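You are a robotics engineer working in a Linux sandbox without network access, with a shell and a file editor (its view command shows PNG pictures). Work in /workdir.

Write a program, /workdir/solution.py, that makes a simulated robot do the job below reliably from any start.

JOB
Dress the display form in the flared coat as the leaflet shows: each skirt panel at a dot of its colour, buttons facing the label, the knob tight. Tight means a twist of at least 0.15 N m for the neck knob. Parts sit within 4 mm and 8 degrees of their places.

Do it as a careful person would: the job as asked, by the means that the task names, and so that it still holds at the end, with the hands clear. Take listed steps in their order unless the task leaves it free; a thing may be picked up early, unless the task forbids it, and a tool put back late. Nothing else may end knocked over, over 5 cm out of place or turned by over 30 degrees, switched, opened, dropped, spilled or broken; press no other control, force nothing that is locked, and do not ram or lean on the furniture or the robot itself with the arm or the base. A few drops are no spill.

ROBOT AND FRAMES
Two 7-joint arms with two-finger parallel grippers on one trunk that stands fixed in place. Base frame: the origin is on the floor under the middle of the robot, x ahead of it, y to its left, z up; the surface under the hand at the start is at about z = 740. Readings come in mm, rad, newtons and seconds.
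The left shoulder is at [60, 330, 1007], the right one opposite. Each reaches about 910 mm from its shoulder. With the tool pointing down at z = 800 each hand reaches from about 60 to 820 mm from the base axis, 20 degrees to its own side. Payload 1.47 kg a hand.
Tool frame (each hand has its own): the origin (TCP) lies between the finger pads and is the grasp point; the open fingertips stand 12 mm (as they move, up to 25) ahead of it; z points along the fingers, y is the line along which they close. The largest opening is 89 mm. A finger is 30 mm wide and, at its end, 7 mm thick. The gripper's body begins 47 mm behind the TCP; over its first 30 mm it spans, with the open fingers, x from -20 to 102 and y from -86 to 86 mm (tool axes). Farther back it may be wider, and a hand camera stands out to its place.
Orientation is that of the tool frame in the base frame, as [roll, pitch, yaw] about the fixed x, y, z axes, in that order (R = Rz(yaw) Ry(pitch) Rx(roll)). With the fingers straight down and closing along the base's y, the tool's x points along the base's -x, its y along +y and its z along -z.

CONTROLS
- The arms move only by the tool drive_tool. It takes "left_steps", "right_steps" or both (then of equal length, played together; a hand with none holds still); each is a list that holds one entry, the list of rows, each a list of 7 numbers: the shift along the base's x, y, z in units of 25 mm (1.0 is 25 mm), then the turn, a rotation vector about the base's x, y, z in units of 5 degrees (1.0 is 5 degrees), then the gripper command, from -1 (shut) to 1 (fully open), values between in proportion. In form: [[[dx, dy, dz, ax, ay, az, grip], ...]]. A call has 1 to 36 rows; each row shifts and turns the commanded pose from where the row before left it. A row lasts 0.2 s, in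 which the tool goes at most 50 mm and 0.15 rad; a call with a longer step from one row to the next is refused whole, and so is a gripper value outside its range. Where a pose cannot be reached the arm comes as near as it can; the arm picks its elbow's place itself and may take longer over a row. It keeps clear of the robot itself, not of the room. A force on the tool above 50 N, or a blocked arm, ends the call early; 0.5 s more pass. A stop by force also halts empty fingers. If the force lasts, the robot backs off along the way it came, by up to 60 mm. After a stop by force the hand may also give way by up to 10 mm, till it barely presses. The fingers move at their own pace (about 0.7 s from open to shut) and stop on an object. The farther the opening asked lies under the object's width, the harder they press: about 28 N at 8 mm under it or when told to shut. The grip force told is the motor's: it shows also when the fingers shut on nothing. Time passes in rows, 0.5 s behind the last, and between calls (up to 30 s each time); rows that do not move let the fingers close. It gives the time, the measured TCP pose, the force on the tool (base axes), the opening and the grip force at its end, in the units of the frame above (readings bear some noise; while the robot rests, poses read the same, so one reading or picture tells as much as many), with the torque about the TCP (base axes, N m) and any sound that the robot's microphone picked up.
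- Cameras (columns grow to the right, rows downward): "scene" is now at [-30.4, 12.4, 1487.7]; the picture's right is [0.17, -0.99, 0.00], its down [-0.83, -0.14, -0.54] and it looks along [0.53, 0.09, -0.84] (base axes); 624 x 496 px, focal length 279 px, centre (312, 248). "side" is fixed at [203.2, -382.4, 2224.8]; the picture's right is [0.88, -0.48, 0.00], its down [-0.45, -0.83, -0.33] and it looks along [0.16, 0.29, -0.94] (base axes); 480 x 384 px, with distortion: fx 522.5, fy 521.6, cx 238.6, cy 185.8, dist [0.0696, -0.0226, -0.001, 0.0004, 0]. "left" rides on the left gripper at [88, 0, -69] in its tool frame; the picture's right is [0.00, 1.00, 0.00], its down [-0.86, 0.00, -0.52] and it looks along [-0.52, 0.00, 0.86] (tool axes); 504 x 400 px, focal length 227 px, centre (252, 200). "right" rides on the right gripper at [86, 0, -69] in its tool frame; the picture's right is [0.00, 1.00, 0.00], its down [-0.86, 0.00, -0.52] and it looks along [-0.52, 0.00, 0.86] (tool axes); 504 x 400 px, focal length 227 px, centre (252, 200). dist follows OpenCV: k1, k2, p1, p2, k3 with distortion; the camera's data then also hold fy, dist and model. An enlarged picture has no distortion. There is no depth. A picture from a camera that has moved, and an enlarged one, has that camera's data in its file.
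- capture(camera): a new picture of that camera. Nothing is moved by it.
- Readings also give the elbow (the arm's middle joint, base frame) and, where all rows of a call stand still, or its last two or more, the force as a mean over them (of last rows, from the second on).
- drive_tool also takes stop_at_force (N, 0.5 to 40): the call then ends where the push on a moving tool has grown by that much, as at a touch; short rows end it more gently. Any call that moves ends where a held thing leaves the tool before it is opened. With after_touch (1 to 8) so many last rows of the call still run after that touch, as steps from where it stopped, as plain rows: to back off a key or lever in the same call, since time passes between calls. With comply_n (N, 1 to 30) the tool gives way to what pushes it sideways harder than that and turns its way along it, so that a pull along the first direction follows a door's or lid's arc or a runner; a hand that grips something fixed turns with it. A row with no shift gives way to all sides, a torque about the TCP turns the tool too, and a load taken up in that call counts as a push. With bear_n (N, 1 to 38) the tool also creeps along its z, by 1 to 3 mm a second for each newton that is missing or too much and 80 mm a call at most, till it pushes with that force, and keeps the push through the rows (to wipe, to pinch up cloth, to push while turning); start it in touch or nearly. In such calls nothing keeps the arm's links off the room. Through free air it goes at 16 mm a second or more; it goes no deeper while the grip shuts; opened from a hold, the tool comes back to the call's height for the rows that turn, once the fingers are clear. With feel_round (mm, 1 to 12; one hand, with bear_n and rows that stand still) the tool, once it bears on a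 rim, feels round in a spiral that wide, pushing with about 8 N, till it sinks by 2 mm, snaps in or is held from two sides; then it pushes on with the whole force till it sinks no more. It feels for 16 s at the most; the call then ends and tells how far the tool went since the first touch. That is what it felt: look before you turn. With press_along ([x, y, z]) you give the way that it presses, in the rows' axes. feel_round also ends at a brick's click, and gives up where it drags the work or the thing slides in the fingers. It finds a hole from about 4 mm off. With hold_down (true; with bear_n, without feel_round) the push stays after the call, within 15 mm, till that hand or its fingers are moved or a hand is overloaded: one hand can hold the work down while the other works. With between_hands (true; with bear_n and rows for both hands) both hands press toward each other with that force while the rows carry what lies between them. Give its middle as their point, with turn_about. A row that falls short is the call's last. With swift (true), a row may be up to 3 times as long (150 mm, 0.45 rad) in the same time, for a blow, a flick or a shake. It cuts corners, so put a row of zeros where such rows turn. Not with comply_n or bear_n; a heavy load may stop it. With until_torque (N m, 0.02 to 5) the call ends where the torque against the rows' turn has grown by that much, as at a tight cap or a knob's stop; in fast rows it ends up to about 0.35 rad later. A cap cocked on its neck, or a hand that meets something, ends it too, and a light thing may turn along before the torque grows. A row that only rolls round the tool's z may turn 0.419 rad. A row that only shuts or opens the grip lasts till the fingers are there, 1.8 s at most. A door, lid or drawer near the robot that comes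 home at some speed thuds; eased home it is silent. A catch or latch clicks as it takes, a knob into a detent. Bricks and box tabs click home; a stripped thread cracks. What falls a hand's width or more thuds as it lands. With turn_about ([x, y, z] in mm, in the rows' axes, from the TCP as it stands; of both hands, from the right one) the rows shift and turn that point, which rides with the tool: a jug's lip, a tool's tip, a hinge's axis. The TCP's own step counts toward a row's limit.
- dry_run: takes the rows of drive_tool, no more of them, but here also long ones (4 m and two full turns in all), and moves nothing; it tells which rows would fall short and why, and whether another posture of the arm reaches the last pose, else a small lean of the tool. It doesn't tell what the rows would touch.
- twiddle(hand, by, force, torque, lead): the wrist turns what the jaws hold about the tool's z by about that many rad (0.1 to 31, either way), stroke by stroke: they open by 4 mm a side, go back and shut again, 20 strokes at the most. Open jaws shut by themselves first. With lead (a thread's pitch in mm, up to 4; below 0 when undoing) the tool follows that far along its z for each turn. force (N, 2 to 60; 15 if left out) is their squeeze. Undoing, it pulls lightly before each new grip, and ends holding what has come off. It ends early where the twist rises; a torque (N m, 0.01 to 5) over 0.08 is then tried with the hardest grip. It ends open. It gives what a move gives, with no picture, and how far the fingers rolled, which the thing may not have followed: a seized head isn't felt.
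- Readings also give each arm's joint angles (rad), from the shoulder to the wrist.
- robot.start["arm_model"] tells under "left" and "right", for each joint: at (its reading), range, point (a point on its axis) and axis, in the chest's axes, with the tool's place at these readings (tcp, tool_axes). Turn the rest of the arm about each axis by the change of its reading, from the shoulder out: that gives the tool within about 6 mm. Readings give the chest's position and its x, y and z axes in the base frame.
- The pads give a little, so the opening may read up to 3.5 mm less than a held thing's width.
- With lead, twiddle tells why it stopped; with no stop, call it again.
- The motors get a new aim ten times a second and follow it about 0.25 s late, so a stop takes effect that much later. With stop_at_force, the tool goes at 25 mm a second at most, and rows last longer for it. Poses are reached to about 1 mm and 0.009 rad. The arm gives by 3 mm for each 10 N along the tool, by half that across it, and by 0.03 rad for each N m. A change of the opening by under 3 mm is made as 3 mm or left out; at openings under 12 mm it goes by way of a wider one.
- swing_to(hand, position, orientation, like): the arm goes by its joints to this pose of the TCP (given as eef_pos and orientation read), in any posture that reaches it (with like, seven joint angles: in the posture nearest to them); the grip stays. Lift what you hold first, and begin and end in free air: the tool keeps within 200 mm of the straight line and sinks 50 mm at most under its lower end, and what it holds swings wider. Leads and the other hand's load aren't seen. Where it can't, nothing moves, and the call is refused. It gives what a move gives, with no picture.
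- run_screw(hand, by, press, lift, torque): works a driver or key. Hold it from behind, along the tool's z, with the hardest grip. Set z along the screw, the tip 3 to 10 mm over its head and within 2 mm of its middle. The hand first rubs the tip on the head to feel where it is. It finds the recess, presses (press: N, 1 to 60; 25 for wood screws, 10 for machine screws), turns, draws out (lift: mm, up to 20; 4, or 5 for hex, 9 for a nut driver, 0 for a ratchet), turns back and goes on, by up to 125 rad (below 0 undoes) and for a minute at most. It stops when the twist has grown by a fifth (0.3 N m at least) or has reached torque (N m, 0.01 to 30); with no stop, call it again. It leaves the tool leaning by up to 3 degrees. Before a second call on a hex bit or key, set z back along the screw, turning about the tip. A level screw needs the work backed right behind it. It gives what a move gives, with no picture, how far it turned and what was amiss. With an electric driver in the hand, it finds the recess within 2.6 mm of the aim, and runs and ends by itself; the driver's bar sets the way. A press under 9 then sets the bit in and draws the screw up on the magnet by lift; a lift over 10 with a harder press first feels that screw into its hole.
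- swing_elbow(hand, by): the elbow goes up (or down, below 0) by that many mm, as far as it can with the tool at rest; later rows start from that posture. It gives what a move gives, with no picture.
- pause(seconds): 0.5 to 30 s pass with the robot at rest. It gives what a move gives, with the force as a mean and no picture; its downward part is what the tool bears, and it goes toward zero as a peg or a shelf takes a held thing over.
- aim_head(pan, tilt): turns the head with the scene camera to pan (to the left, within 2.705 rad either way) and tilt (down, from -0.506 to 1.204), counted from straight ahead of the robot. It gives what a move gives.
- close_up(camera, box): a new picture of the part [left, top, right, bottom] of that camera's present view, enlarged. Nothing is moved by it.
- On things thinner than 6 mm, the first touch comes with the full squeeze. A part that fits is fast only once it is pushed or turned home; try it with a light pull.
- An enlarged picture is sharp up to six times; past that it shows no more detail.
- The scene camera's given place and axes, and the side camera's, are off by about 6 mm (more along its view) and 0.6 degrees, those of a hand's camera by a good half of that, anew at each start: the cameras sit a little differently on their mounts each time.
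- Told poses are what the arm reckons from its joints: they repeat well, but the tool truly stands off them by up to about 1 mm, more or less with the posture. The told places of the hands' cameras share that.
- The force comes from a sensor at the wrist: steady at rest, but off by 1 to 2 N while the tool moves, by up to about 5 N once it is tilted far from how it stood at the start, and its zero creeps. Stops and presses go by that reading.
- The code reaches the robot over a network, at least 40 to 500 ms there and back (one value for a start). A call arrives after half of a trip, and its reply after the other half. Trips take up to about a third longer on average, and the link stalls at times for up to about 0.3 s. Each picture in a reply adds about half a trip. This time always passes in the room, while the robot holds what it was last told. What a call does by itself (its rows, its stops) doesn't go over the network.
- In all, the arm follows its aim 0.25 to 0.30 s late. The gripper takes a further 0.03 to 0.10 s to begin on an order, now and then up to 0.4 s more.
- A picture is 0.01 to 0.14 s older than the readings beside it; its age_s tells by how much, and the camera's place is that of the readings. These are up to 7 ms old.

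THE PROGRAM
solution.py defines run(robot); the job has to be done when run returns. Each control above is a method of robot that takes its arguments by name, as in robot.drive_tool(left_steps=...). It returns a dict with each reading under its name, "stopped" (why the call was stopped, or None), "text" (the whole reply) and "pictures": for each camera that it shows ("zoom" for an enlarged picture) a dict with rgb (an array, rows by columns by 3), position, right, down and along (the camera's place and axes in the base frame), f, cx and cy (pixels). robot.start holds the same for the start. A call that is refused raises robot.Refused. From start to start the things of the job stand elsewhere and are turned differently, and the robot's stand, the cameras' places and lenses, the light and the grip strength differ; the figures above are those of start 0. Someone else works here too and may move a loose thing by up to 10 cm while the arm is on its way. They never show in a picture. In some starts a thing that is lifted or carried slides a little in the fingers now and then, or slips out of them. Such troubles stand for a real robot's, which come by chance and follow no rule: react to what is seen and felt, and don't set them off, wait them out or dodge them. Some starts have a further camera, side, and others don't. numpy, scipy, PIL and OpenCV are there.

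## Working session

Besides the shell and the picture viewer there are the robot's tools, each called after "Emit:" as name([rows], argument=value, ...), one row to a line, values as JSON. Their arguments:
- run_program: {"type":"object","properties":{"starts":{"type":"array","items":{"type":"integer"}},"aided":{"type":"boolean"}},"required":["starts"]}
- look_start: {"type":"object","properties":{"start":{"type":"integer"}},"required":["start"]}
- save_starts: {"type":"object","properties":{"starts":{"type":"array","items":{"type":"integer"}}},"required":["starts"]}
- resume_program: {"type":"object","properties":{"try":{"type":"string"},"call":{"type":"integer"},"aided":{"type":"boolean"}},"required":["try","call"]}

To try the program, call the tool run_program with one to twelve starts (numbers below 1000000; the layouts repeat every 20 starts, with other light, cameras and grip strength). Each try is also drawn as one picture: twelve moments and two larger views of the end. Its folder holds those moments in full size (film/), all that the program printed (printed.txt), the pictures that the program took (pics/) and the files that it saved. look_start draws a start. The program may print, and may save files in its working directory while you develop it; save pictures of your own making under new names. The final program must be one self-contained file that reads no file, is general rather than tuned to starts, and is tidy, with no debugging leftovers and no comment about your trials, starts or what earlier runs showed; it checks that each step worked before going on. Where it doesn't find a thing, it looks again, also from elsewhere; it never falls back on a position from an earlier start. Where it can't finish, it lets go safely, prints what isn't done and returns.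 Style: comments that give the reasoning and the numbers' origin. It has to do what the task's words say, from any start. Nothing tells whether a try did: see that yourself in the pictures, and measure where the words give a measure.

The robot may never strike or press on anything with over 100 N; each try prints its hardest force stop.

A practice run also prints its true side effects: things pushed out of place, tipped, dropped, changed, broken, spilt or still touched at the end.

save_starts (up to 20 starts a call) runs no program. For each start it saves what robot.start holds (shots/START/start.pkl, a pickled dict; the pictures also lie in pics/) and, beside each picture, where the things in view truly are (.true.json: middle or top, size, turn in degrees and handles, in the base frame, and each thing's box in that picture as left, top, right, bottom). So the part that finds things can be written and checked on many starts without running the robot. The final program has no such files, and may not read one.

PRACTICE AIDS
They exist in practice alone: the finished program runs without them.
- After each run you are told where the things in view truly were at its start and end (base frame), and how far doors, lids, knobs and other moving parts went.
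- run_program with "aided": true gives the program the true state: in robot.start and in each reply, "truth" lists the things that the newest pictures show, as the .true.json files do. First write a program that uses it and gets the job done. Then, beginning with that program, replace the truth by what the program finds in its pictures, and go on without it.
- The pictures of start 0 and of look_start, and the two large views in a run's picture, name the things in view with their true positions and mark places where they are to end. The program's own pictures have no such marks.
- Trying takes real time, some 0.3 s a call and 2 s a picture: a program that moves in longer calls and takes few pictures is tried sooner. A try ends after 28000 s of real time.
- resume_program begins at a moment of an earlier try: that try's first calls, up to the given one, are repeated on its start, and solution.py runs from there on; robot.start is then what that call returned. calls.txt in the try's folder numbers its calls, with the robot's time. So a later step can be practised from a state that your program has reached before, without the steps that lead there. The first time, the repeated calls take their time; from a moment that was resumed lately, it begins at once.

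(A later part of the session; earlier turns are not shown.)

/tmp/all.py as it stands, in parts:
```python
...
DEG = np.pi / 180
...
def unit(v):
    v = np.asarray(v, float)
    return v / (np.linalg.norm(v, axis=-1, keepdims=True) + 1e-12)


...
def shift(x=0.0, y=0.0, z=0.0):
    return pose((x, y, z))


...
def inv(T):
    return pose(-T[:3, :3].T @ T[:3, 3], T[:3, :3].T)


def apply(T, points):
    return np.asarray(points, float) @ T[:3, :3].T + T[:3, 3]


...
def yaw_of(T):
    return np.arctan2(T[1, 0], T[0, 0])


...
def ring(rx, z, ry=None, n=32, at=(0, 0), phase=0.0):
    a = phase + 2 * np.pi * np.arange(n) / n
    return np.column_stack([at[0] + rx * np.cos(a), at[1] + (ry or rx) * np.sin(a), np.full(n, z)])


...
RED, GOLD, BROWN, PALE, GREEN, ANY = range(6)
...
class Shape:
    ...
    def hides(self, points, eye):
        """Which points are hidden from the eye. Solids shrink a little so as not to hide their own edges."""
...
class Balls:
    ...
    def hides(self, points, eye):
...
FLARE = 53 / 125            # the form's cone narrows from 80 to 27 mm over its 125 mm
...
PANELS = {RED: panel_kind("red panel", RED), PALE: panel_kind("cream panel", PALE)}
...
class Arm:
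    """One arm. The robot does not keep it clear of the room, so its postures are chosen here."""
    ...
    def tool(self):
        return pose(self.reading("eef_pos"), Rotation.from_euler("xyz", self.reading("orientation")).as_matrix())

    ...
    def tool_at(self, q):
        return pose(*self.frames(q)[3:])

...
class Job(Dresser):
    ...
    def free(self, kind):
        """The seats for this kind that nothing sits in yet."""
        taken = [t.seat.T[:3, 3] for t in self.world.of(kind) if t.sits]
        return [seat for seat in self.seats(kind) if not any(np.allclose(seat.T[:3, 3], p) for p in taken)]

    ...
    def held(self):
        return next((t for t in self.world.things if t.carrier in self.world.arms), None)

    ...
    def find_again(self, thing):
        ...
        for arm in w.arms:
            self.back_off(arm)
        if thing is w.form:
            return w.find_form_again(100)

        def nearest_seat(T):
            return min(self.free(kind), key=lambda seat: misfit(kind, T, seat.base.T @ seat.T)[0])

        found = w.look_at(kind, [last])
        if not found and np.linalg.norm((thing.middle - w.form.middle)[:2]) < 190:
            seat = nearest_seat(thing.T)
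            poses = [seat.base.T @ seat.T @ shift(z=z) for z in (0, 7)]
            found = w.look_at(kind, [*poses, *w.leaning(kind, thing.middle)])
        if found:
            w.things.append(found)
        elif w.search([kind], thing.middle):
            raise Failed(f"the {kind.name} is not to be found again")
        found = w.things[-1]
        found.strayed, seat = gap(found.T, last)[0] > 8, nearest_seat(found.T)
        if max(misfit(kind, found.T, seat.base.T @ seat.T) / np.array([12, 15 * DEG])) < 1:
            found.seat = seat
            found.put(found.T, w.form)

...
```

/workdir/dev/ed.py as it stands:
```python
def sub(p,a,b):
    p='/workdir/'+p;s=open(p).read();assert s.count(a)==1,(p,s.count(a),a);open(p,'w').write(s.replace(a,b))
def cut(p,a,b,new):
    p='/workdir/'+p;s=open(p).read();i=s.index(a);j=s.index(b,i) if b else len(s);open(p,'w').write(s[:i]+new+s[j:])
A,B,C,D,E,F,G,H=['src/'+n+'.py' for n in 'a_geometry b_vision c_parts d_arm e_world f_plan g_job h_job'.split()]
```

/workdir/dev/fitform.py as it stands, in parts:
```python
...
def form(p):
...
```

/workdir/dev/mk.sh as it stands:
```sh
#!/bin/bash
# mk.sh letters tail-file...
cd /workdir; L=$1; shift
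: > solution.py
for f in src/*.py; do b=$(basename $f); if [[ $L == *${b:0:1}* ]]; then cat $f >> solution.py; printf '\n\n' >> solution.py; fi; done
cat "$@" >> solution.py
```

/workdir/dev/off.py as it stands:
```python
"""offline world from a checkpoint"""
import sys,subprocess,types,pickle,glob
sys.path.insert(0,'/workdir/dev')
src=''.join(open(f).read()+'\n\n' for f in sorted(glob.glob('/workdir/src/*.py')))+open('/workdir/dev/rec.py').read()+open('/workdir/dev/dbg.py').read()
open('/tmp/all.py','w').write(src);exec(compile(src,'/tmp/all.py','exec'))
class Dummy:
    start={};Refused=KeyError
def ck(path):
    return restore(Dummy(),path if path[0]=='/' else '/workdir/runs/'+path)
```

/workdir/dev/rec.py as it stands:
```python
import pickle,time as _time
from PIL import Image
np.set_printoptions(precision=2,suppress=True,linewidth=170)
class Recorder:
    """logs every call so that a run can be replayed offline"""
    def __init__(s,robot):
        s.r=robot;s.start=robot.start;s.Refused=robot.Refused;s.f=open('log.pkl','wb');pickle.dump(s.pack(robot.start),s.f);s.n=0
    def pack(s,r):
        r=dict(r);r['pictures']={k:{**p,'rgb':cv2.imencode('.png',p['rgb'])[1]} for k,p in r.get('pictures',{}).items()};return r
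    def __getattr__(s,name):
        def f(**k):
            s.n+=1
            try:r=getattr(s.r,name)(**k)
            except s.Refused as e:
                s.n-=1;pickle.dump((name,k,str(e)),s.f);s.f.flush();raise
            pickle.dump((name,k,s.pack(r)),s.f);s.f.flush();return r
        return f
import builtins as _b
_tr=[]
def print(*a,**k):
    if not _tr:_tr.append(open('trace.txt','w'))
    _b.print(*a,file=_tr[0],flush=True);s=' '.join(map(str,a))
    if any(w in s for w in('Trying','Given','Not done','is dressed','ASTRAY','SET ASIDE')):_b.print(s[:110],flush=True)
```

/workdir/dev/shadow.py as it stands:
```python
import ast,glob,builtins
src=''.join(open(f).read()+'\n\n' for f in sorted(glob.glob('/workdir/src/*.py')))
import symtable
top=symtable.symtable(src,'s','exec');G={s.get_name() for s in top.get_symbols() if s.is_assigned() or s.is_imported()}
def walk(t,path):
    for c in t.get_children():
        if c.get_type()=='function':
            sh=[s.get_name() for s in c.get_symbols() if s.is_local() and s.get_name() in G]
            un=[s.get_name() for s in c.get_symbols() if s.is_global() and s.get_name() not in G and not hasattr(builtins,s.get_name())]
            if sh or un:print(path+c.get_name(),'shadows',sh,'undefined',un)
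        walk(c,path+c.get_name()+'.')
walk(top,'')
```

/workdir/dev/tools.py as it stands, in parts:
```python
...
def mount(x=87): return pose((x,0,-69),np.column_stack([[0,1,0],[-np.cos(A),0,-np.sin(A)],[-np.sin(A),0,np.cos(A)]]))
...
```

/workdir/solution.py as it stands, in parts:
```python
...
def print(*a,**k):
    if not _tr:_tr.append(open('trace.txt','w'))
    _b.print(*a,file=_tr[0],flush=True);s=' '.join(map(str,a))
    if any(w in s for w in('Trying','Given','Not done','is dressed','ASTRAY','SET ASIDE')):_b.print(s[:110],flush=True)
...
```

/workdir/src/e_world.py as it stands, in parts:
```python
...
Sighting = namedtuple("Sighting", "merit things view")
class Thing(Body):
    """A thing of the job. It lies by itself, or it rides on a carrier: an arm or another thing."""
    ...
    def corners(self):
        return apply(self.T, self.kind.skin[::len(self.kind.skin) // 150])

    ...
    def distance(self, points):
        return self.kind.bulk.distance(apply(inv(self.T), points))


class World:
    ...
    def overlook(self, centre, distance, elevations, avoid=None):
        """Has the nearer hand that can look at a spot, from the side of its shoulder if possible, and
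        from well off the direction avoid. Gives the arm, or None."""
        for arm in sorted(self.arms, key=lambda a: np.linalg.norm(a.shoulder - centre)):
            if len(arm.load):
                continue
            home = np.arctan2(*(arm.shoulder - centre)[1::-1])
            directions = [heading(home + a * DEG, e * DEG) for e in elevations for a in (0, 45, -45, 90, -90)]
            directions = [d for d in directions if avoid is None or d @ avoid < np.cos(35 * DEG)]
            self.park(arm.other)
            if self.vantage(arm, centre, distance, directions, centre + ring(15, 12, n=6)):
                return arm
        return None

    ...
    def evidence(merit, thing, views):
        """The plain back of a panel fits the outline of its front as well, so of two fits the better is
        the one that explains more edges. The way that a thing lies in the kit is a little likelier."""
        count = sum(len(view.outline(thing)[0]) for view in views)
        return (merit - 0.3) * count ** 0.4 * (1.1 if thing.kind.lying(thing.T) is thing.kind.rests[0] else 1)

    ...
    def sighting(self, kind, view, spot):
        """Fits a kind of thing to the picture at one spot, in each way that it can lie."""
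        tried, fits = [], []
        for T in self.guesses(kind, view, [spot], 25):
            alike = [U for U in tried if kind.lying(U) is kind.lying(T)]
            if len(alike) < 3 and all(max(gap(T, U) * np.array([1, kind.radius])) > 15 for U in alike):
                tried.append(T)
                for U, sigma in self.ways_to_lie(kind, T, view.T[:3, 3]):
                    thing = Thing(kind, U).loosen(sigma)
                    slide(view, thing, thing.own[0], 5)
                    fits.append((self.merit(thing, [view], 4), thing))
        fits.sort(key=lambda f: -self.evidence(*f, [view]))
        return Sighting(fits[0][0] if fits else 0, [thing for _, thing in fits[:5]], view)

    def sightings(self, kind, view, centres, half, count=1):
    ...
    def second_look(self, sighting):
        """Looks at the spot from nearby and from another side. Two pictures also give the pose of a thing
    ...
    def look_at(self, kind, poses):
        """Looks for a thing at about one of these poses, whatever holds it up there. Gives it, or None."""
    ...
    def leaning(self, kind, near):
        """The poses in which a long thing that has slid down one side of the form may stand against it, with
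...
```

```bash
cd /workdir; for s in 49 185 127; do echo == $s; cut -c1-190 runs/047_start$s/trace.txt | grep -v "carried\|checkpoint" | tail -n +2; done
```

```text
== 49
survey [('form', 610.0, 60.0, 885.0), ('sleev', 669.0, 424.0, 808.0), ('belt', 754.0, -388.0, 754.0), ('colla', 506.0, -387.0, 752.0), ('neck ', 527.0, -306.0, 754.0), ('knob', 745.0, -284.0
[50 150s] refit red panel 0.92 2 moved [-0.   0.9  0.5 -0.4  0.2  0. ]
[53 157s] take red panel left True cost 0.1 grip [0] w 10.0 F [-0.2 -0.1  0.8]
[56 160s] refit red panel 0.9 2 moved [-0.1  0.4 -0.2  0.4 -0.2 -0.8]
[60 164s] refit red panel 0.92 2 moved [-0.  -0.   0.1  0.1  0.2 -0.1]
[60 164s]   sight [23.4 -0.7 32.3  0.2 -2.2 -0.3] F [ 0.5 -0.3 -0.1] w 10.0
dropped B False
Looking again: the form has gone astray.
[64 172s] ASTRAY form [610.  59. 885.] None
[65 172s] FOUND sleeve [669. 456. 816.] up [-0.02  0.    1.  ]
Looking again: the red panel has gone astray.
[65 172s] ASTRAY red panel [588. 130. 852.] left
  taken False [ 14. -49.  62.] 0.62 0.03
  taken False [ 14. -49.  62.] 0.59 0.03
  taken False [ 15. -49.  63.] 0.42 0.0
  taken False [ 16. -50.  61.] 0.33 0.03
  taken False [ 14. -50.  61.] 0.4 0.26
  taken False [ 20. -54.  61.] 0.2 0.11
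  taken False [ 22. -55.  63.] 0.12 0.04
  taken False [ 22. -56.  62.] 0.17 0.09
[72] second look red panel 0.97 [595. 109. 828.] [ 0.01 -0.    1.  ] -> None [] 0
[88] second look red panel 0.62 [884. 492. 755.] [-0.9   0.33 -0.28] -> None [np.float64(0.53)] 60
[90] second look red panel 0.58 [890. 492. 750.] [-0.88  0.16 -0.44] -> None [np.float64(0.49)] 60
  taken True [-60. -50.  -3.] 0.83 0.37
  taken True [-46. -65.  -3.] 0.83 0.37
  taken True [-34. -72.  -3.] 0.84 0.37
  taken True [-43. -62.  -5.] 0.79 0.68
  taken True [-50. -57.  -5.] 0.79 0.67
[103] second look red panel 0.69 [656. 270. 758.] [-0.93 -0.06 -0.36] -> (array([654., 269., 766.]), array([-0.92, -0.13, -0.36])) [np.float64(0.88)] 55
[103 286s] FOUND red panel [654. 269. 766.] up [-0.92 -0.13 -0.36]
found [654. 269. 766.] None
[109 308s] refit red panel 0.58 1 moved [ 5.1  2.4 -0.9 -1.1  1.6  0.5]
[109 308s] refit red panel 0.58 2 moved [ 5.1  2.4 -0.9 -1.1  1.6  0.5]
Looking again: the red panel has gone astray.
[109 308s] ASTRAY red panel [654. 269. 766.] None
[114] second look red panel 0.6 [654. 261. 764.] [-0.88 -0.15 -0.46] -> None [np.float64(0.79)] 54
[118] second look red panel 0.83 [656. 274. 759.] [-0.97  0.04 -0.24] -> (array([655., 273., 762.]), array([-0.95, -0.06, -0.32])) [np.float64(0.79)] 55
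[118 334s] FOUND red panel [655. 273. 762.] up [-0.95 -0.06 -0.32]
found [655. 273. 762.] None
[126 354s] refit red panel 0.86 2 moved [-0.3  0.1 -0.3 -0.  -0.  -0.2]
[129 360s] take red panel left True cost 0.0 grip [0] w 10.0 F [ 0.4 -0.2  0.4]
[132 363s] refit red panel 0.82 2 moved [-0.4  0.1 -0.3 -0.   0.   0.1]
[136 367s] refit red panel 0.66 2 moved [ 1.2 -0.1 -3.8 -0.2  2.3  0.5]
[136 367s]   sight [24.8  0.5 29.8 -0.1  1.2 -0.3] F [ 0.5 -0.1 -0.3] w 10.0
[137]    stopped: row 11 (left hand): the force on the tool changed by as much as  [-0.1  1.7  0.5]
dropped B False
Looking again: the form has gone astray.
[140 376s] ASTRAY form [610.  59. 885.] None
[141 376s] FOUND red panel [655. 273. 762.] up [-0.95 -0.06 -0.32]
Looking again: the red panel has gone astray.
[141 376s] ASTRAY red panel [586. 135. 858.] left
  taken False [ 13. -49.  61.] 0.56 0.06
  taken False [ 20. -58.  64.] 0.01 0.0
  taken False [ 18. -57.  61.] 0.02 0.01
  taken False [ 18. -60.  67.] 0.0 0.0
  taken False [ 15. -50.  64.] 0.26 0.0
  taken False [ 21. -56.  60.] 0.02 0.01
  taken False [ 22. -59.  66.] 0.0 0.0
  taken False [ 21. -59.  66.] 0.01 0.0
  taken False [ 22. -59.  65.] 0.01 0.0
  taken False [  9. -60.  60.] 0.13 0.04
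  taken False [ 19. -60.  67.] 0.0 0.0
[151] second look red panel 0.81 [592. 120. 832.] [0.   0.03 1.  ] -> (array([591., 120., 832.]), array([-0.  ,  0.03,  1.  ])) [np.float64(0.83)] 60
[151 403s] FOUND red panel [591. 120. 832.] up [-0.    0.03  1.  ]
found [591. 120. 832.] [11.52 -0.26  1.59  0.03  0.   -0.07]
[154 414s] refit red panel 0.97 2 moved [-0.8 -0.1  0.4 -0.3 -0.2  0.4]
[157 420s] take red panel left True cost 0.0 grip [0] w 10.0 F [0.8 0.2 0. ]
[161 423s] refit red panel 0.94 2 moved [ 0.5  0.1 -0.5  0.4  0.  -0.5]
[166 434s] refit red panel 0.84 1 moved [ 0.6  0.1 -1.1 -0.4  0.1  0.4]
[166 434s]   sight [24.2 -0.9 31.  -0.6 -2.5  0.9] F [0.5 0.1 0.4] w 10.0
[168 436s] refit red panel 0.9 1 moved [-0.  -0.   0.1 -0.1  0.4  0.3]
[168 436s]   sight [ 0.2  0.3 11.6 -0.3 -1.4  0.3] F [ 0.5 -0.4 -0.5] w 10.0
[170 440s] refit red panel 0.91 1 moved [ 0.1 -0.1  0.1 -0.1  0.1  0.1]
[170 440s]   sight [-0.1  0.2  1.5  0.2 -2.2  0.2] F [ 0.4 -0.2  0. ] w 10.0
[173 443s] refit red panel 0.96 1 moved [ 0.3  0.2 -1.8  0.2  2.6 -0.5]
[173 443s] INSPECT red panel True [ 0.   0.4 -0.5  0.3  0.2 -0.1] form [611.7  57.  764.8] 179.1
inspect red panel True [ 0.   0.4 -0.5]
[182 462s] refit knob 0.87 2 moved [ 0.7  1.4  0.8 -0.1 -0.5 -0.3]
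[185 468s] take knob right True cost 0.2 grip [0] w 26.0 F [-0.5 -0.2  0.3]
[188 470s] refit knob 0.93 2 moved [-0.9 -0.  -0.3  0.1  0.   0.3]
[192 482s] refit knob 0.91 2 moved [-0.1 -0.   0.  -0.   0.2  0.1]
[194]    stopped: row 6 (right hand): the force on the tool changed by as much as  [-0.2 -0.3  0.4]
[196 490s] LAID knob [438. 128. 762.] None
[205 506s] refit knob 0.91 2 moved [ 0.   0.2 -0.8 -0.1 -0.4  0.3]
[208 513s] take knob left True cost 0.0 grip [0] w 26.0 F [ 0.6 -0.3 -0.4]
[210 516s] refit knob 0.87 1 moved [-0.4 -0.1 -0.4  0.1  0.1 -0.3]
[214 520s] refit knob 0.88 2 moved [-0.1 -0.  -0.1 -0.  -0.2  0.2]
[214 520s]   sight [-0.8  0.7 30.2 -0.  -0.2  0.3] F [ 0.6 -0.2 -0.9] w 26.0
[217 523s] refit knob 0.86 2 moved [ 0.1  0.   0.1  0.1 -0.   0. ]
[217 523s]   sight [ 0.4  0.1 12.   0.  -0.2  0.3] F [ 0.8 -0.4 -0.6] w 26.0
[218]    stopped: row 8 (left hand): the force on the tool changed by as much as w [ 0.5 -0.1 -0.4]
[220 526s] refit knob 0.85 2 moved [-0.1 -0.  -0.2  0.1 -0.1  0.2]
[220 526s]   sight [-0.1  0.   5.5  0.  -0.3  0.6] F [ 0.5 -0.1 -0.4] w 26.0
[221] twiddle 31 15.708 6 None [611.9, 57.2, 1042.8]
 tw 0.24 15.708 6 1042.8 None
[223 586s] refit knob 0.93 2 moved [-0.   0.2 -0.6  0.4  0.   0.1]
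[223 586s] INSPECT knob False [-0.5  0.   3.1  0.5 -0.3  0.7] form [611.5  57.  764.6] 179.2
inspect knob False [-0.5  0.   3.1]
[225] twiddle 31 15.882 6 None [611.4, 57.4, 1040.4]
 tw 0.24 15.882 6 1040.4 None
[227 649s] refit knob 0.91 2 moved [ 0.2 -0.1 -1.2 -0.7  0.2 -0.8]
[227 649s] INSPECT knob True [-0.5 -0.2  0.4 -0.2 -0.2 -0. ] form [611.6  57.1 764.6] 179.2
[229] twiddle 31 5.603 4 the twist at the wrist rose to the torque asked for [611.9, 57.4, 1039.0]
 tw 0.24 5.603 4 1039.0 the twist at the wrist rose to the torque asked for
[231 686s] refit knob 0.92 2 moved [ 0.7  0.1 -0.5  0.  -0.4  0. ]
[231 686s] INSPECT knob True [ 0.1 -0.3 -0.2 -0.1 -0.5 -0. ] form [611.5  57.1 764.6] 179.2
[233] twiddle 6.283185307179586 6.283 3 None [611.7, 57.4, 1038.1]
 tw 0.32 6.283 3 1038.1 None
[235 720s] refit knob 0.93 2 moved [ 0.   0.1 -0.1 -0.1 -0.   0.3]
[235 720s] INSPECT knob True [-0.1 -0.4 -0.1 -0.1 -0.4  0. ] form [611.6  57.2 764.6] 179.2
tight F23 14 21 15 16 13 22 24
undo F23 -14 -17 -14 -10 -5 -4 -1 -2 -2 -3 -3 -2
[287 767s] refit knob 0.92 2 moved [-0.3  0.5  0.5  0.1  0.7  0.5]
[287 767s] INSPECT knob True [-0.2  0.1  0.3  0.1  0.2  0.1] form [611.7  57.1 764.7] 179.2
Not done: 4 x red panel, 5 x cream panel, 1 x belt, 1 x bodice, 2 x sleeve, 1 x collar, 1 x neck disc.
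== 185
[47 148s] refit red panel 0.86 2 moved [ 1.   1.  -0.4 -0.   0.2  0.1]
[50 154s] take red panel left True cost 0.0 grip [0] w 9.9 F [-0.2 -0.2  0.1]
[53 156s] refit red panel 0.78 2 moved [-0.5 -0.3 -0.4  0.1 -0.4  0.5]
[58 171s] refit red panel 0.97 1 moved [-0.   0.1 -0.2 -0.1  0.3 -0. ]
[58 171s]   sight [21.4  0.5 31.9 -0.3 -2.3 -0. ] F [-0.1  0.5 -0.6] w 9.9
dropped B False
Looking again: the form has gone astray.
[62 178s] ASTRAY form [510.  60. 884.] None
[63 178s] FOUND sleeve [570. 456. 815.] up [-0.02  0.    1.  ]
Looking again: the red panel has gone astray.
[63 178s] ASTRAY red panel [436.  61. 852.] left
  taken False [49. -1. 72.] 0.21 0.0
  taken False [49. -1. 73.] 0.04 0.0
  taken False [54. -4. 75.] 0.02 0.0
  taken False [62. -7. 77.] 0.04 0.0
  taken False [63. -7. 76.] 0.02 0.0
  taken False [55. -4. 76.] 0.02 0.0
  taken False [55. -4. 75.] 0.02 0.0
  taken False [66. -8. 76.] 0.0 0.0
  taken False [63. -7. 75.] 0.01 0.0
  taken False [65. -8. 75.] 0.01 0.0
[74] second look red panel 0.98 [461.  61. 838.] [-0.  0.  1.] -> None [] 0
[94] second look red panel 0.46 [776. 495. 752.] [-0.86  0.4  -0.32] -> None [np.float64(0.51)] 60
[96] second look red panel 0.46 [793. 617. 752.] [-0.87 -0.33 -0.37] -> None [np.float64(0.29)] 60
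[106] second look red panel 0.68 [354. 261. 764.] [-0.91 -0.12 -0.4 ] -> None [np.float64(0.96)] 4
  taken True [-53. -58.  -3.] 0.83 0.37
  taken True [-65. -46.  -3.] 0.83 0.36
  taken True [-43. -62.  -5.] 0.79 0.67
  taken True [-37. -70.  -3.] 0.84 0.37
[129] second look red panel 0.67 [748. 554. 750.] [-0.88  0.23 -0.41] -> None [np.float64(0.49)] 60
[131] second look red panel 0.62 [860. 652. 758.] [-0.81  0.46 -0.37] -> None [np.float64(0.26)] 60
Given up the red panel is not to be found again
[139 390s] refit knob 0.9 2 moved [-2.3 -1.9  0.3 -0.  -0.   0.4]
[142 396s] take knob right True cost 0.0 grip [0] w 25.5 F [0.5 0.1 0.1]
[143]    stopped: row 9 (right hand): the held thing left the tool; the commanded  [0.5 0.2 0.1]
Looking again: the knob has gone astray.
[143 398s] ASTRAY knob [ 603. -343.  801.] right
[148] second look knob 0.88 [ 606. -340.  763.] [-0.01  0.01  1.  ] -> (array([ 607., -340.,  763.]), array([-0.  , -0.01,  1.  ])) [np.float64(0.94)] 5
[148 406s] FOUND knob [ 607. -340.  763.] up [-0.   -0.01  1.  ]
found [ 607. -340.  763.] None
[151 410s] refit knob 0.91 2 moved [-0.1 -0.5 -0.1 -0.2 -0.5 -0.3]
[154 416s] take knob right True cost 0.0 grip [0] w 25.5 F [0.3 0.1 1.5]
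[157 418s] refit knob 0.87 2 moved [-0.  -0.1 -0.3 -0.1  0.   0.2]
[161 422s] refit knob 0.88 2 moved [ 0.2  0.   0.  -0.1 -0.2  0.1]
[161 422s]   sight [ 1.  -0.7 29.3 -0.1 -0.4  0.2] F [ 0.4 -0.2 -0.5] w 25.5
[164 424s] refit knob 0.88 2 moved [ 0.  -0.   0.1  0.   0.1 -0. ]
[164 424s]   sight [-0.8 -0.4 11.7 -0.2  0.1 -0.1] F [ 0.1 -0.1 -0.5] w 25.5
[165]    stopped: row 9 (right hand): the force on the tool changed by as much as  [ 0.2 -0.1  0.1]
[167 428s] refit knob 0.86 2 moved [ 0.3  0.   0.2  0.1 -0.5  0. ]
[167 428s]   sight [-0.1 -0.   5.3 -0.1 -0.3  0.1] F [ 0.2 -0.1  0.1] w 25.5
[168] twiddle 31 20.42 7 None [510.4, 59.6, 1043.3]
 tw 0.24 20.42 7 1043.3 None
[170 491s] refit knob 0.89 2 moved [-0.   0.2 -0.7  0.3  0.4 -0.1]
[170 491s] INSPECT knob True [-0.1 -0.1  1.7  0.3  0.1 -0. ] form [510.   59.5 765.8] -179.9
[172] twiddle 31 15.708 6 None [510.3, 59.4, 1040.5]
 tw 0.24 15.708 6 1040.5 None
[174 553s] refit knob 0.89 2 moved [ 0.   0.5 -0.   0.1  0.  -0. ]
[174 553s] INSPECT knob True [-0.2  0.2  0.   0.3  0.1 -0. ] form [509.9  59.4 765.8] -179.9
[176] twiddle 31 8.378 7 None [510.5, 58.9, 1038.3]
 tw 0.24 8.378 7 1038.3 None
[178 618s] refit knob 0.85 2 moved [-0.1 -0.1  0.9 -0.1  0.2  0.7]
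[178 618s] INSPECT knob True [-0.3  0.1 -0.2  0.2  0.3  0.1] form [510.   59.4 765.9] -179.9
[180] twiddle 31 16.755 6 None [510.1, 59.7, 1035.9]
 tw 0.24 16.755 6 1035.9 None
[182 691s] refit knob 0.89 2 moved [ 0.2  0.1  2.6  0.1 -0.2  0.1]
[182 691s] INSPECT knob True [ 0.   0.1 -0.4  0.3  0.1  0. ] form [509.9  59.4 766. ] -179.9
[184] twiddle 31 3.194 4 it turns too hard, or the strokes slip, at about 0.22 N m [510.2, 59.9, 1039.6]
 tw 0.24 3.194 4 1039.6 it turns too hard, or the strokes slip, at about 0.22 N m
[186 730s] refit knob 0.88 2 moved [-0.1 -0.5  0.3 -0.6  0.1  0.2]
[186 730s] INSPECT knob True [-0.2 -0.7 -0.5 -0.2  0.1  0. ] form [510.   59.5 766. ] -179.9
[188] twiddle 31 15.359 6 None [510.1, 60.0, 1036.7]
 tw 0.24 15.359 6 1036.7 None
[190 792s] refit knob 0.91 2 moved [ 0.2  1.   2.7  0.6 -0.1  0.1]
[190 792s] INSPECT knob True [ 0.2  0.1 -0.4  0.4  0.1  0. ] form [509.9  59.4 766.2] -179.9
[192] twiddle 31 8.36 7 None [510.0, 59.7, 1037.4]
 tw 0.24 8.36 7 1037.4 None
[194 858s] refit knob 0.86 2 moved [-0.4 -0.   2.2 -0.1  0.4  0.7]
[194 858s] INSPECT knob True [-0.1 -0.1 -0.4  0.3  0.4  0.1] form [509.9  59.4 766.2] -179.9
[196] twiddle 31 16.755 6 None [509.5, 59.8, 1037.3]
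 tw 0.24 16.755 6 1037.3 None
[198 932s] refit knob 0.92 2 moved [ 0.2  0.4  2.   0.1 -0.3  0.3]
[198 932s] INSPECT knob True [ 0.4  0.1 -0.5  0.4  0.1  0. ] form [509.8  59.3 766.3] -179.9
[200] twiddle 31 8.727 5 the twist at the wrist rose to the torque asked for [509.6, 59.8, 1038.7]
 tw 0.24 8.727 5 1038.7 the twist at the wrist rose to the torque asked for
[201 985s] refit knob 0.89 1 moved [-0.4 -0.2  0.7 -0.1 -0.  -0.1]
[201 985s] INSPECT knob True [ 0.2  0.  -0.6  0.2  0.2 -0. ] form [509.8  59.4 766.3] -179.9
[203] twiddle 6.283185307179586 6.283 3 None [509.3, 59.3, 1038.9]
 tw 0.32 6.283 3 1038.9 None
[204 1018s] refit knob 0.92 1 moved [-0.2 -0.1 -0.2  0.2 -0.1 -0. ]
[204 1018s] INSPECT knob True [ 0.4  0.  -0.5  0.4  0.1 -0. ] form [509.7  59.5 766.2] -179.9
tight F21 16 2 10 6 14 13 15
undo F21 -7 -12 -15 -16 -9 -7 -4 -2 -2 -1 -1 -2
[256 1062s] refit knob 0.91 2 moved [-0.2 -0.7  0.6 -1.1 -0.3 -0.1]
[256 1062s] INSPECT knob True [ 0.4 -0.8 -0.2 -0.4 -0.1 -0. ] form [509.8  59.6 766.3] -179.9
Not done: 5 x red panel, 5 x cream panel, 1 x belt, 1 x bodice, 2 x sleeve, 1 x collar, 1 x neck disc.
== 127
[43 137s] refit red panel 0.87 2 moved [ 0.6 -0.3 -0.4  0.1 -0.   0.2]
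[46 143s] take red panel left True cost 0.0 grip [0] w 9.9 F [ 0.  -0.1  0.3]
[49 146s] refit red panel 0.8 2 moved [ 0.  -0.2 -0.3  0.  -0.1  0.2]
[53 154s] refit red panel 0.97 2 moved [ 0.5 -0.   0.2 -0.1  0.4  0.1]
[53 154s]   sight [22.9  0.1 32.4 -0.  -2.1  0.3] F [-0.2  0.1  0.4] w 9.9
dropped B False
Looking again: the form has gone astray.
[57 162s] ASTRAY form [460.  60. 884.] None
[58 162s] FOUND sleeve [521. 393. 815.] up [-0.02 -0.01  1.  ]
Looking again: the red panel has gone astray.
[58 162s] ASTRAY red panel [520. 102. 852.] left
  taken False [-57.  13.  58.] 0.06 0.01
  taken False [-69.  17.  42.] 0.09 0.02
  taken False [-70.  11.  41.] 0.07 0.02
  taken False [-75.  18.  39.] 0.03 0.02
  taken False [-55.   0.  55.] 0.49 0.16
  taken False [-59.  12.  61.] 0.03 0.02
  taken False [-62.   7.  55.] 0.1 0.03
  taken False [-69.   6.  41.] 0.13 0.03
  taken False [-57.  -3.  60.] 0.17 0.03
  taken False [-71.  12.  36.] 0.16 0.06
[67] second look red panel 0.55 [535.  42. 804.] [0.2  0.02 0.98] -> None [np.float64(0.31)] 55
  taken True [-54.  16.  -5.] 0.71 0.61
  taken True [-67. -23.  -3.] 0.81 0.45
  taken True [-67.  -8.  -3.] 0.77 0.38
  taken True [-67. -25.  -3.] 0.91 0.43
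  taken True [-68. -15.  -5.] 0.78 0.7
  taken True [-67. -11.  -3.] 0.87 0.43
  taken True [-68. -25.  -5.] 0.81 0.71
  taken True [-67. -11.  -3.] 0.88 0.41
  taken True [-67.   3.  -3.] 0.71 0.36
  taken True [-67. -25.  -3.] 0.84 0.47
  taken True [-68.   2.  -5.] 0.66 0.57
  taken True [-68.  -5.  -5.] 0.76 0.67
  taken True [-68.  -3.  -5.] 0.71 0.61
  taken True [-67.   1.  -3.] 0.7 0.39
  taken True [-67.  -6.  -3.] 0.86 0.4
  taken True [-67.  -8.  -3.] 0.81 0.42
  taken True [-67.   1.  -3.] 0.73 0.4
[77] second look red panel 0.61 [501. 269. 761.] [-0.84 -0.39 -0.38] -> None [np.float64(0.9)] 54
[90] second look red panel 0.59 [731. 501. 753.] [-0.88  0.36 -0.29] -> None [np.float64(0.6)] 60
[92] second look red panel 0.58 [736. 599. 753.] [-0.82 -0.45 -0.34] -> None [np.float64(0.35)] 60
  taken True [-53. -58.  -3.] 0.84 0.37
  taken True [-58. -53.  -3.] 0.85 0.38
  taken True [-63. -48.  -3.] 0.85 0.38
  taken True [-60.  44.  -3.] 0.91 0.41
  taken True [-56.  53.  -3.] 0.78 0.44
  taken True [-65.  34.  -3.] 0.92 0.41
  taken True [-64.  38.  -5.] 0.81 0.69
  taken True [-57.  50.  -5.] 0.78 0.67
  taken True [-56.  51.  -3.] 0.9 0.4
  taken True [-52.  55.  -5.] 0.78 0.68
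  taken True [-60.  46.  -3.] 0.79 0.44
  taken True [-49.  60.  -3.] 0.78 0.44
[119] second look red panel 0.77 [805. 559. 754.] [-0.9   0.1  -0.42] -> None [np.float64(0.52)] 60
[123] second look red panel 0.73 [778. 597. 748.] [-0.85  0.43 -0.31] -> None [np.float64(0.41)] 60
Given up the red panel is not to be found again
[138 399s] refit knob 0.87 2 moved [-1.1 -1.4 -0.2  0.  -0.   7.7]
[141 405s] take knob right True cost 0.0 grip [0] w 25.5 F [-0.6 -0.4 -0.6]
[144 408s] refit knob 0.93 2 moved [-0.4 -0.7 -0.   0.1 -0.4  0.1]
[148 413s] refit knob 0.88 2 moved [ 0.   0.  -0.1  0.  -0.1  0.1]
[148 413s]   sight [-0.8  1.2 29.4 -0.1 -0.1 -0.1] F [-0.5 -0.2 -1.1] w 25.5
[150 416s] refit knob 0.88 1 moved [-0.   0.  -0.   0.1 -0.   0.2]
[150 416s]   sight [-0.5  0.1 12.   0.  -0.2  0.3] F [-0.3 -0.2 -1.2] w 25.5
[151]    stopped: row 10 (right hand): the force on the tool changed by as much as [-0.3 -0.3 -0.5]
[152 419s] refit knob 0.9 1 moved [ 0.   0.  -0.2  0.1 -0.1  0.3]
[152 419s]   sight [-0.   0.   5.4  0.1 -0.3  0.7] F [-0.3 -0.3 -0.5] w 25.5
[153] twiddle 31 20.944 7 None [458.8, 59.8, 1041.4]
 tw 0.24 20.944 7 1041.4 None
[155 483s] refit knob 0.95 2 moved [ 0.4  0.   0.2 -0.  -0.1  0.2]
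[155 483s] INSPECT knob True [ 0.9 -0.2  1.3  0.  -0.2  0. ] form [460.   60.8 765.2] 179.9
[157] twiddle 31 15.533 6 None [459.7, 60.7, 1037.8]
 tw 0.24 15.533 6 1037.8 None
[159 545s] refit knob 0.9 2 moved [-0.6  0.   0.7  0.  -0.1 -0. ]
[159 545s] INSPECT knob True [ 0.8 -0.3 -0.3  0.1 -0.2 -0. ] form [459.9  60.7 765.2] 179.9
[161] twiddle 31 13.526 7 it turns too hard, or the strokes slip, at about 0.23 N m [459.3, 60.2, 1036.0]
 tw 0.24 13.526 7 1036.0 it turns too hard, or the strokes slip, at about 0.23 N m
[163 621s] refit knob 0.89 2 moved [-0.4  0.7  2.4  0.3  0.3  0.3]
[163 621s] INSPECT knob True [ 0.8  0.8 -0.4  0.3  0.2  0.1] form [459.9  60.5 765.4] 179.9
[165] twiddle 31 17.628 7 None [459.2, 60.0, 1034.5]
 tw 0.24 17.628 7 1034.5 None
[167 694s] refit knob 0.9 2 moved [-0.4 -0.5  4.5  0.1 -0.4 -0.5]
[167 694s] INSPECT knob True [ 0.9 -0.  -0.3  0.3 -0.1 -0.1] form [459.7  60.5 765.4] 179.9
[169] twiddle 31 15.708 6 None [458.9, 59.8, 1035.3]
 tw 0.24 15.708 6 1035.3 None
[171 764s] refit knob 0.91 2 moved [-0.4  0.2  4.   0.  -0.1 -0.3]
[171 764s] INSPECT knob True [ 1.  -0.1 -0.3  0.3 -0.1 -0.1] form [459.6  60.5 765.3] 179.9
[173] twiddle 31 15.708 6 None [458.5, 60.2, 1035.5]
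 tw 0.24 15.708 6 1035.5 None
[175 835s] refit knob 0.89 2 moved [-0.6 -0.   3.2 -0.  -0.1 -0.4]
[175 835s] INSPECT knob True [ 0.9 -0.5 -0.4  0.3 -0.1 -0.1] form [459.3  60.2 765.5] 179.9
[177] twiddle 31 15.708 6 None [458.7, 60.2, 1035.6]
 tw 0.24 15.708 6 1035.6 None
[179 906s] refit knob 0.9 2 moved [-0.5  0.7  3.7  0.1 -0.2 -0.3]
[179 906s] INSPECT knob True [ 0.9 -0.3 -0.3  0.4 -0.2 -0. ] form [459.1  60.2 765.4] 179.9
[181] twiddle 31 4.695 4 it turns too hard, or the strokes slip, at about 0.22 N m [458.5, 61.0, 1038.7]
 tw 0.24 4.695 4 1038.7 it turns too hard, or the strokes slip, at about 0.22 N m
[183 947s] refit knob 0.91 2 moved [-0.6  0.3  0.2  0.   0.1 -0.1]
[183 947s] INSPECT knob True [ 0.8 -0.1 -0.3  0.3 -0.  -0. ] form [459.   60.2 765.4] 179.9
[185] twiddle 31 16.755 6 None [458.3, 60.7, 1034.3]
 tw 0.24 16.755 6 1034.3 None
[187 1020s] refit knob 0.89 2 moved [-0.6 -0.1  3.9  0.1 -0.2 -0.6]
[187 1020s] INSPECT knob True [ 0.7 -0.9 -0.5  0.4 -0.2 -0.1] form [458.6  59.9 765.5] 179.9
[189] twiddle 31 15.708 6 None [458.4, 60.8, 1035.3]
 tw 0.24 15.708 6 1035.3 None
[191 1090s] refit knob 0.9 2 moved [-0.6  0.5  3.7 -0.2 -0.1 -0.4]
[191 1090s] INSPECT knob True [ 0.5 -1.2 -0.6  0.3 -0.3 -0. ] form [458.3  59.5 765.7] 179.9
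[193] twiddle 31 10.559 6 it turns too hard, or the strokes slip, at about 0.22 N m [458.0, 60.7, 1037.2]
 tw 0.24 10.559 6 1037.2 it turns too hard, or the strokes slip, at about 0.22 N m
[195 1155s] refit knob 0.9 2 moved [-0.3  1.   2.6 -0.   0.5 -0.1]
[195 1155s] INSPECT knob True [ 0.3 -0.5 -0.7  0.2  0.3 -0. ] form [458.4  59.4 765.8] 179.9
[197] twiddle 31 1.972 4 the twist at the wrist rose to the torque asked for [458.0, 60.2, 1037.8]
 tw 0.24 1.972 4 1037.8 the twist at the wrist rose to the torque asked for
[199 1184s] refit knob 0.89 2 moved [-0.3  0.5  1.3 -0.  -0.2 -0.1]
[199 1184s] INSPECT knob True [-0.1 -0.1 -0.8  0.1  0.1 -0. ] form [458.5  59.5 765.9] 179.9
[201] twiddle 6.283185307179586 6.283 6 None [458.1, 60.4, 1037.5]
 tw 0.32 6.283 6 1037.5 None
[203 1229s] refit knob 0.89 2 moved [ 0.1  0.1  0.  -0.  -0.  -0. ]
[203 1229s] INSPECT knob True [-0.  -0.2 -0.6  0.1  0.  -0. ] form [458.5  59.5 765.9] 179.9
tight F20 17 13 8 7 4 14 13
undo F20 -9 -17 -19 -15 -8 -5 -1 -3 -4 0 -2 -2
[255 1273s] refit knob 0.92 2 moved [-0.2 -0.1 -0.2 -0.5  0.2 -0.3]
[255 1273s] INSPECT knob True [-0.4 -0.5 -0.8 -0.3  0.2 -0. ] form [458.6  59.6 765.8] 179.8
Not done: 5 x red panel, 5 x cream panel, 1 x belt, 1 x bodice, 2 x sleeve, 1 x collar, 1 x neck disc.
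```

```bash
cd /workdir; python3 - <<'E'
exec(open('/workdir/dev/ed.py').read())
sub(E,'''        from well off the direction avoid. Gives the arm, or None."""
''','''        from well off the direction avoid. Gives the arm, or None."""
        sights = centre + ring(15, 12, n=6)
        if (outside := self.form.distance(sights) > 0).any():       # round a part on the form, some lie inside it
            sights = sights[outside]
''')
sub(E,"directions, centre + ring(15, 12, n=6)):","directions, sights):")
sub(E,'''        fits.sort(key=lambda f: -self.evidence(*f, [view]))
        return self.second_look(Sighting(fits[0][0], [thing for _, thing in fits[:5]], view)) if fits else None
''','''        if not fits:
            return None
        merits, things = zip(*sorted(fits, key=lambda f: -self.evidence(*f, [view])))
        # Close to the form, no second side may be within reach; then a near-perfect fit has to do.
        found = self.second_look(Sighting(merits[0], list(things[:5]), view))
        return found or (Thing(kind, things[0].T) if merits[0] > 0.93 else None)
''')
sub(H,'''        found = w.look_at(kind, [last])
        if not found and np.linalg.norm((thing.middle - w.form.middle)[:2]) < 190:
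            seat = nearest_seat(thing.T)
            poses = [seat.base.T @ seat.T @ shift(z=z) for z in (0, 7)]
            found = w.look_at(kind, [*poses, *w.leaning(kind, thing.middle)])
        if found:
''','''        places = [[last]]
        if np.linalg.norm((thing.middle - w.form.middle)[:2]) < 190:
            seat = nearest_seat(thing.T)
            places += [[seat.base.T @ seat.T @ shift(z=z) for z in (0, 7)], list(w.leaning(kind, thing.middle))]
        if found := next(filter(None, (w.look_at(kind, poses) for poses in places if poses)), None):
''')
E
cat > /tmp/v.py <<'E'
exec(open('/workdir/dev/off.py').read())
import builtins;P=builtins.print
for run,n in(('047_start49',65),('047_start185',63),('047_start127',58)):
    d=ck(f'{run}/ck{n:04d}.pkl');w=d.world;K=PANELS[RED];t=d.held()
    if t is None:P('no held');continue
    arm=t.carrier;arm.load=np.zeros((0,4));w.things.remove(t)
    def swing(self,q,obs):
        T=self.tool_at(q);now=self.rig.now;now[self.name+'_joint angles']=q;now[self.name+'_eef_pos']=T[:3,3];now[self.name+'_orientation']=Rotation.from_matrix(T[:3,:3]).as_euler('xyz')
    Arm.swing=swing
    for seat in d.free(K):
        th=Thing(K,seat.base.T@seat.T);out=(seat.base.T@seat.T)[:3,0];c=th.corners.mean(0)
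        a=w.overlook(c,300,(55,70,40));res=[round(yaw_of(th.T)/DEG)]
        if a:
            eye=(a.tool@a.mount.T)[:3,3];res+=[a.name,'facing',round(unit(eye-c)@unit(out+FLARE*Z),2),'hidden',round(w.form.shape.hides(apply(inv(w.form.T),th.corners),apply(inv(w.form.T),eye)).mean(),2)]
            for dist in(230,320,410):
                b=w.overlook(th.middle,dist,(55,70,40),avoid=unit(eye-th.middle))
                if b:e2=(b.tool@b.mount.T)[:3,3];res+=['second',b.name,dist,round(unit(e2-c)@unit(out+FLARE*Z),2)];break
        P(run,*res,flush=True)
E
time timeout 250 python3 /tmp/v.py 2>&1 | tail -20; rm -f trace.txt
```

```text
047_start49 180 left facing 0.78 hidden 0.0 second left 230 0.55
047_start49 -108 left facing 0.2 hidden 0.0 second left 230 0.81
047_start49 -36 left facing 0.01 hidden 0.0 second left 230 -0.12
047_start49 36 left facing 0.04 hidden 0.01 second left 230 -0.14
047_start49 108 left facing 0.66 hidden 0.01 second left 230 -0.09
047_start185 180 left facing 0.76 hidden 0.0 second left 230 0.59
047_start185 -108 left facing 0.15 hidden 0.0 second left 230 0.8
047_start185 -36 left facing -0.02 hidden 0.22 second left 230 -0.09
047_start185 36 left facing 0.07 hidden 0.01 second left 230 0.76
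047_start185 108 left facing 0.69 hidden 0.01 second left 230 -0.06
047_start127 180 left facing 0.73 hidden 0.0 second left 230 0.62
047_start127 -108 left facing 0.12 hidden 0.0 second left 230 0.79
047_start127 -36 left facing -0.04 hidden 0.37 second left 230 -0.08
047_start127 36 left facing 0.09 hidden 0.01 second left 230 -0.16
047_start127 108 left facing 0.71 hidden 0.01 second left 230 -0.05
real	0m2.465s
user	0m2.429s
sys	0m0.123s
```

```bash
cd /workdir; dev/mk.sh abcdefgh /dev/null; python3 - <<'E'
s=open('solution.py').read().rstrip('\n')+'\n';open('solution.py','w').write(s)
import ast;ast.parse(s);print(max(map(len,s.split('\n'))),s.count('\n'))
E
cp solution.py final_v3.py; python3 dev/shadow.py | grep -v "undefined \[\]" | head; python3 -m pyflakes solution.py 2>&1 | head; diff final_v2.py final_v3.py; sed -n 1,40p solution.py; grep -n -i "start [0-9]\|trial\|earlier run\|debug\|open(" solution.py
```

```text
120 2585
python3.13: No module named pyflakes
1276a1277,1279
>         sights = centre + ring(15, 12, n=6)
>         if (outside := self.form.distance(sights) > 0).any():       # round a part on the form, some lie inside it
>             sights = sights[outside]
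1284c1287
<             if self.vantage(arm, centre, distance, directions, centre + ring(15, 12, n=6)):
---
>             if self.vantage(arm, centre, distance, directions, sights):
1334,1335c1337,1339
<         """Whether a thing that is known already fills that place."""
<         return any(np.mean(t.distance(apply(T, kind.skin[::20])) < 0) > 0.3
---
>         """Whether a thing that is known already fills that place. Parts lie right on the form, so a fit
>         may reach a little way into that."""
>         return any(np.mean(t.distance(apply(T, kind.skin[::20])) < (-4 if t is self.form else 0)) > 0.3
1407,1408c1411,1416
<         fits.sort(key=lambda f: -self.evidence(*f, [view]))
<         return self.second_look(Sighting(fits[0][0], [thing for _, thing in fits[:5]], view)) if fits else None
---
>         if not fits:
>             return None
>         merits, things = zip(*sorted(fits, key=lambda f: -self.evidence(*f, [view])))
>         # Close to the form, no second side may be within reach; then a near-perfect fit has to do.
>         found = self.second_look(Sighting(merits[0], list(things[:5]), view))
>         return found or (Thing(kind, things[0].T) if merits[0] > 0.93 else None)
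1857c1865,1867
< TIGHT = 0.24        # N m: the 0.15 asked for, with room for the sensor's error; the form's weight holds more
---
> # N m. The turning wrist feels about half as much again as the knob keeps at rest, so the 0.15 asked for
> # is felt as TIGHT. Last strokes up to FIRM give the margin: the pads slip about there, so nothing is forced.
> TIGHT, FIRM = 0.24, 0.32
1888a1899
>         self.twiddles = 18      # calls left for the knob: its 6 turns take 3, and weak jaws need more
2079a2091
>                     self.check_hold(arm, thing)         # a move also ends where the thing slips out
2080a2093
>                     self.check_hold(arm, thing)
2123a2137,2142
> 
>         def twiddle(by, **options):
>             reply = self.rig.call("twiddle", hand=arm.name, by=by, lead=PITCH if by > 0 else -PITCH, **options)
>             arm.aim, arm.order, arm.load = arm.tool, arm.width, np.zeros((0, 4))
>             return "rose to the torque" in (reply["stopped"] or "")
> 
2125c2144,2145
<         for _ in range(8):      # one call makes about 3 turns, and the knob has about 6 to go
---
>         while self.twiddles and not tight:
>             self.twiddles -= 1
2127,2128c2147
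<             stopped = self.rig.call("twiddle", hand=arm.name, by=31, lead=PITCH, torque=TIGHT)["stopped"]
<             arm.aim, arm.order, arm.load = arm.tool, arm.width, np.zeros((0, 4))
---
>             risen = twiddle(31, torque=TIGHT)
2131,2137c2150,2152
<             height = (inv(form.T @ knob.seat.T) @ knob.T)[2, 3]
<             if stopped and "twist" in stopped:
<                 tight = height < 2
<                 if tight:
<                     break
<                 self.rig.call("twiddle", hand=arm.name, by=-2 * np.pi, lead=-PITCH, force=40)
<                 arm.aim, arm.order = arm.tool, arm.width
---
>             tight = risen and (inv(form.T @ knob.seat.T) @ knob.T)[2, 3] < 2
>             if risen and not tight:
>                 twiddle(-2 * np.pi, force=40)
2140a2156,2157
>         if tight:
>             twiddle(2 * np.pi, torque=FIRM)
2440,2441c2457,2459
<         """Someone has moved a thing, or it has slipped from the hand, perhaps back to where it came from."""
<         w, last = self.world, thing.T
---
>         """Someone has moved a thing, or it has slipped from the hand: perhaps back to where it came from,
>         onto a seat, where a pin may hold it 7 mm up, or down the side of the form."""
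>         w, kind, last = self.world, thing.kind, thing.T
2453,2456c2471,2479
<         found = w.look_at(thing.kind, [last])
<         if not found and thing.kind.stances and np.linalg.norm((thing.middle - w.form.middle)[:2]) < 190:
<             found = w.look_at(thing.kind, w.leaning(thing.kind, thing.middle))
<         if found:
---
> 
>         def nearest_seat(T):
>             return min(self.free(kind), key=lambda seat: misfit(kind, T, seat.base.T @ seat.T)[0])
> 
>         places = [[last]]
>         if np.linalg.norm((thing.middle - w.form.middle)[:2]) < 190:
>             seat = nearest_seat(thing.T)
>             places += [[seat.base.T @ seat.T @ shift(z=z) for z in (0, 7)], list(w.leaning(kind, thing.middle))]
>         if found := next(filter(None, (w.look_at(kind, poses) for poses in places if poses)), None):
2458,2460c2481,2487
<         elif w.search([thing.kind], thing.middle):
<             raise Failed(f"the {thing.kind.name} is not to be found again")
<         w.things[-1].strayed = gap(w.things[-1].T, last)[0] > 8
---
>         elif w.search([kind], thing.middle):
>             raise Failed(f"the {kind.name} is not to be found again")
>         found = w.things[-1]
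>         found.strayed, seat = gap(found.T, last)[0] > 8, nearest_seat(found.T)
>         if max(misfit(kind, found.T, seat.base.T @ seat.T) / np.array([12, 15 * DEG])) < 1:
>             found.seat = seat
>             found.put(found.T, w.form)
"""Dresses the display form in the flared coat, in the leaflet's order: five red panels, five cream
panels, belt, bodice, two sleeves, collar, neck disc and knob.

The cameras give no depth, so each thing is found by its colours and then measured by laying the edges of
its known shape over the pictures. The form, seen from several sides, also shows how the cameras really
sit on their mounts. For each part a planner picks an arm, a grip and postures that serve both where it
lies and where it goes; if there are none, the form is turned or the part is laid down another way. Over
its seat, the part and the form are measured in the same pictures. The part is then lowered by feel, let
go, and measured once more. What has slipped or been moved is looked for and taken again.
"""
from collections import namedtuple
from contextlib import suppress

import cv2
import numpy as np
from scipy.spatial.transform import Rotation

# Lengths are in mm, angles in rad, and poses are 4 x 4 matrices in the base frame.
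X, Y, Z = np.eye(3)
DEG = np.pi / 180
HANDS = ("left", "right")


class Failed(Exception):
    """A step did not work and cannot be made good where it stands."""


# ---------------------------------------------------------------------------------------------
# Poses
# ---------------------------------------------------------------------------------------------

def unit(v):
    v = np.asarray(v, float)
    return v / (np.linalg.norm(v, axis=-1, keepdims=True) + 1e-12)


def pose(p=(0, 0, 0), R=None):
    T = np.eye(4)
    T[:3, 3] = p
    if R is not None:
```

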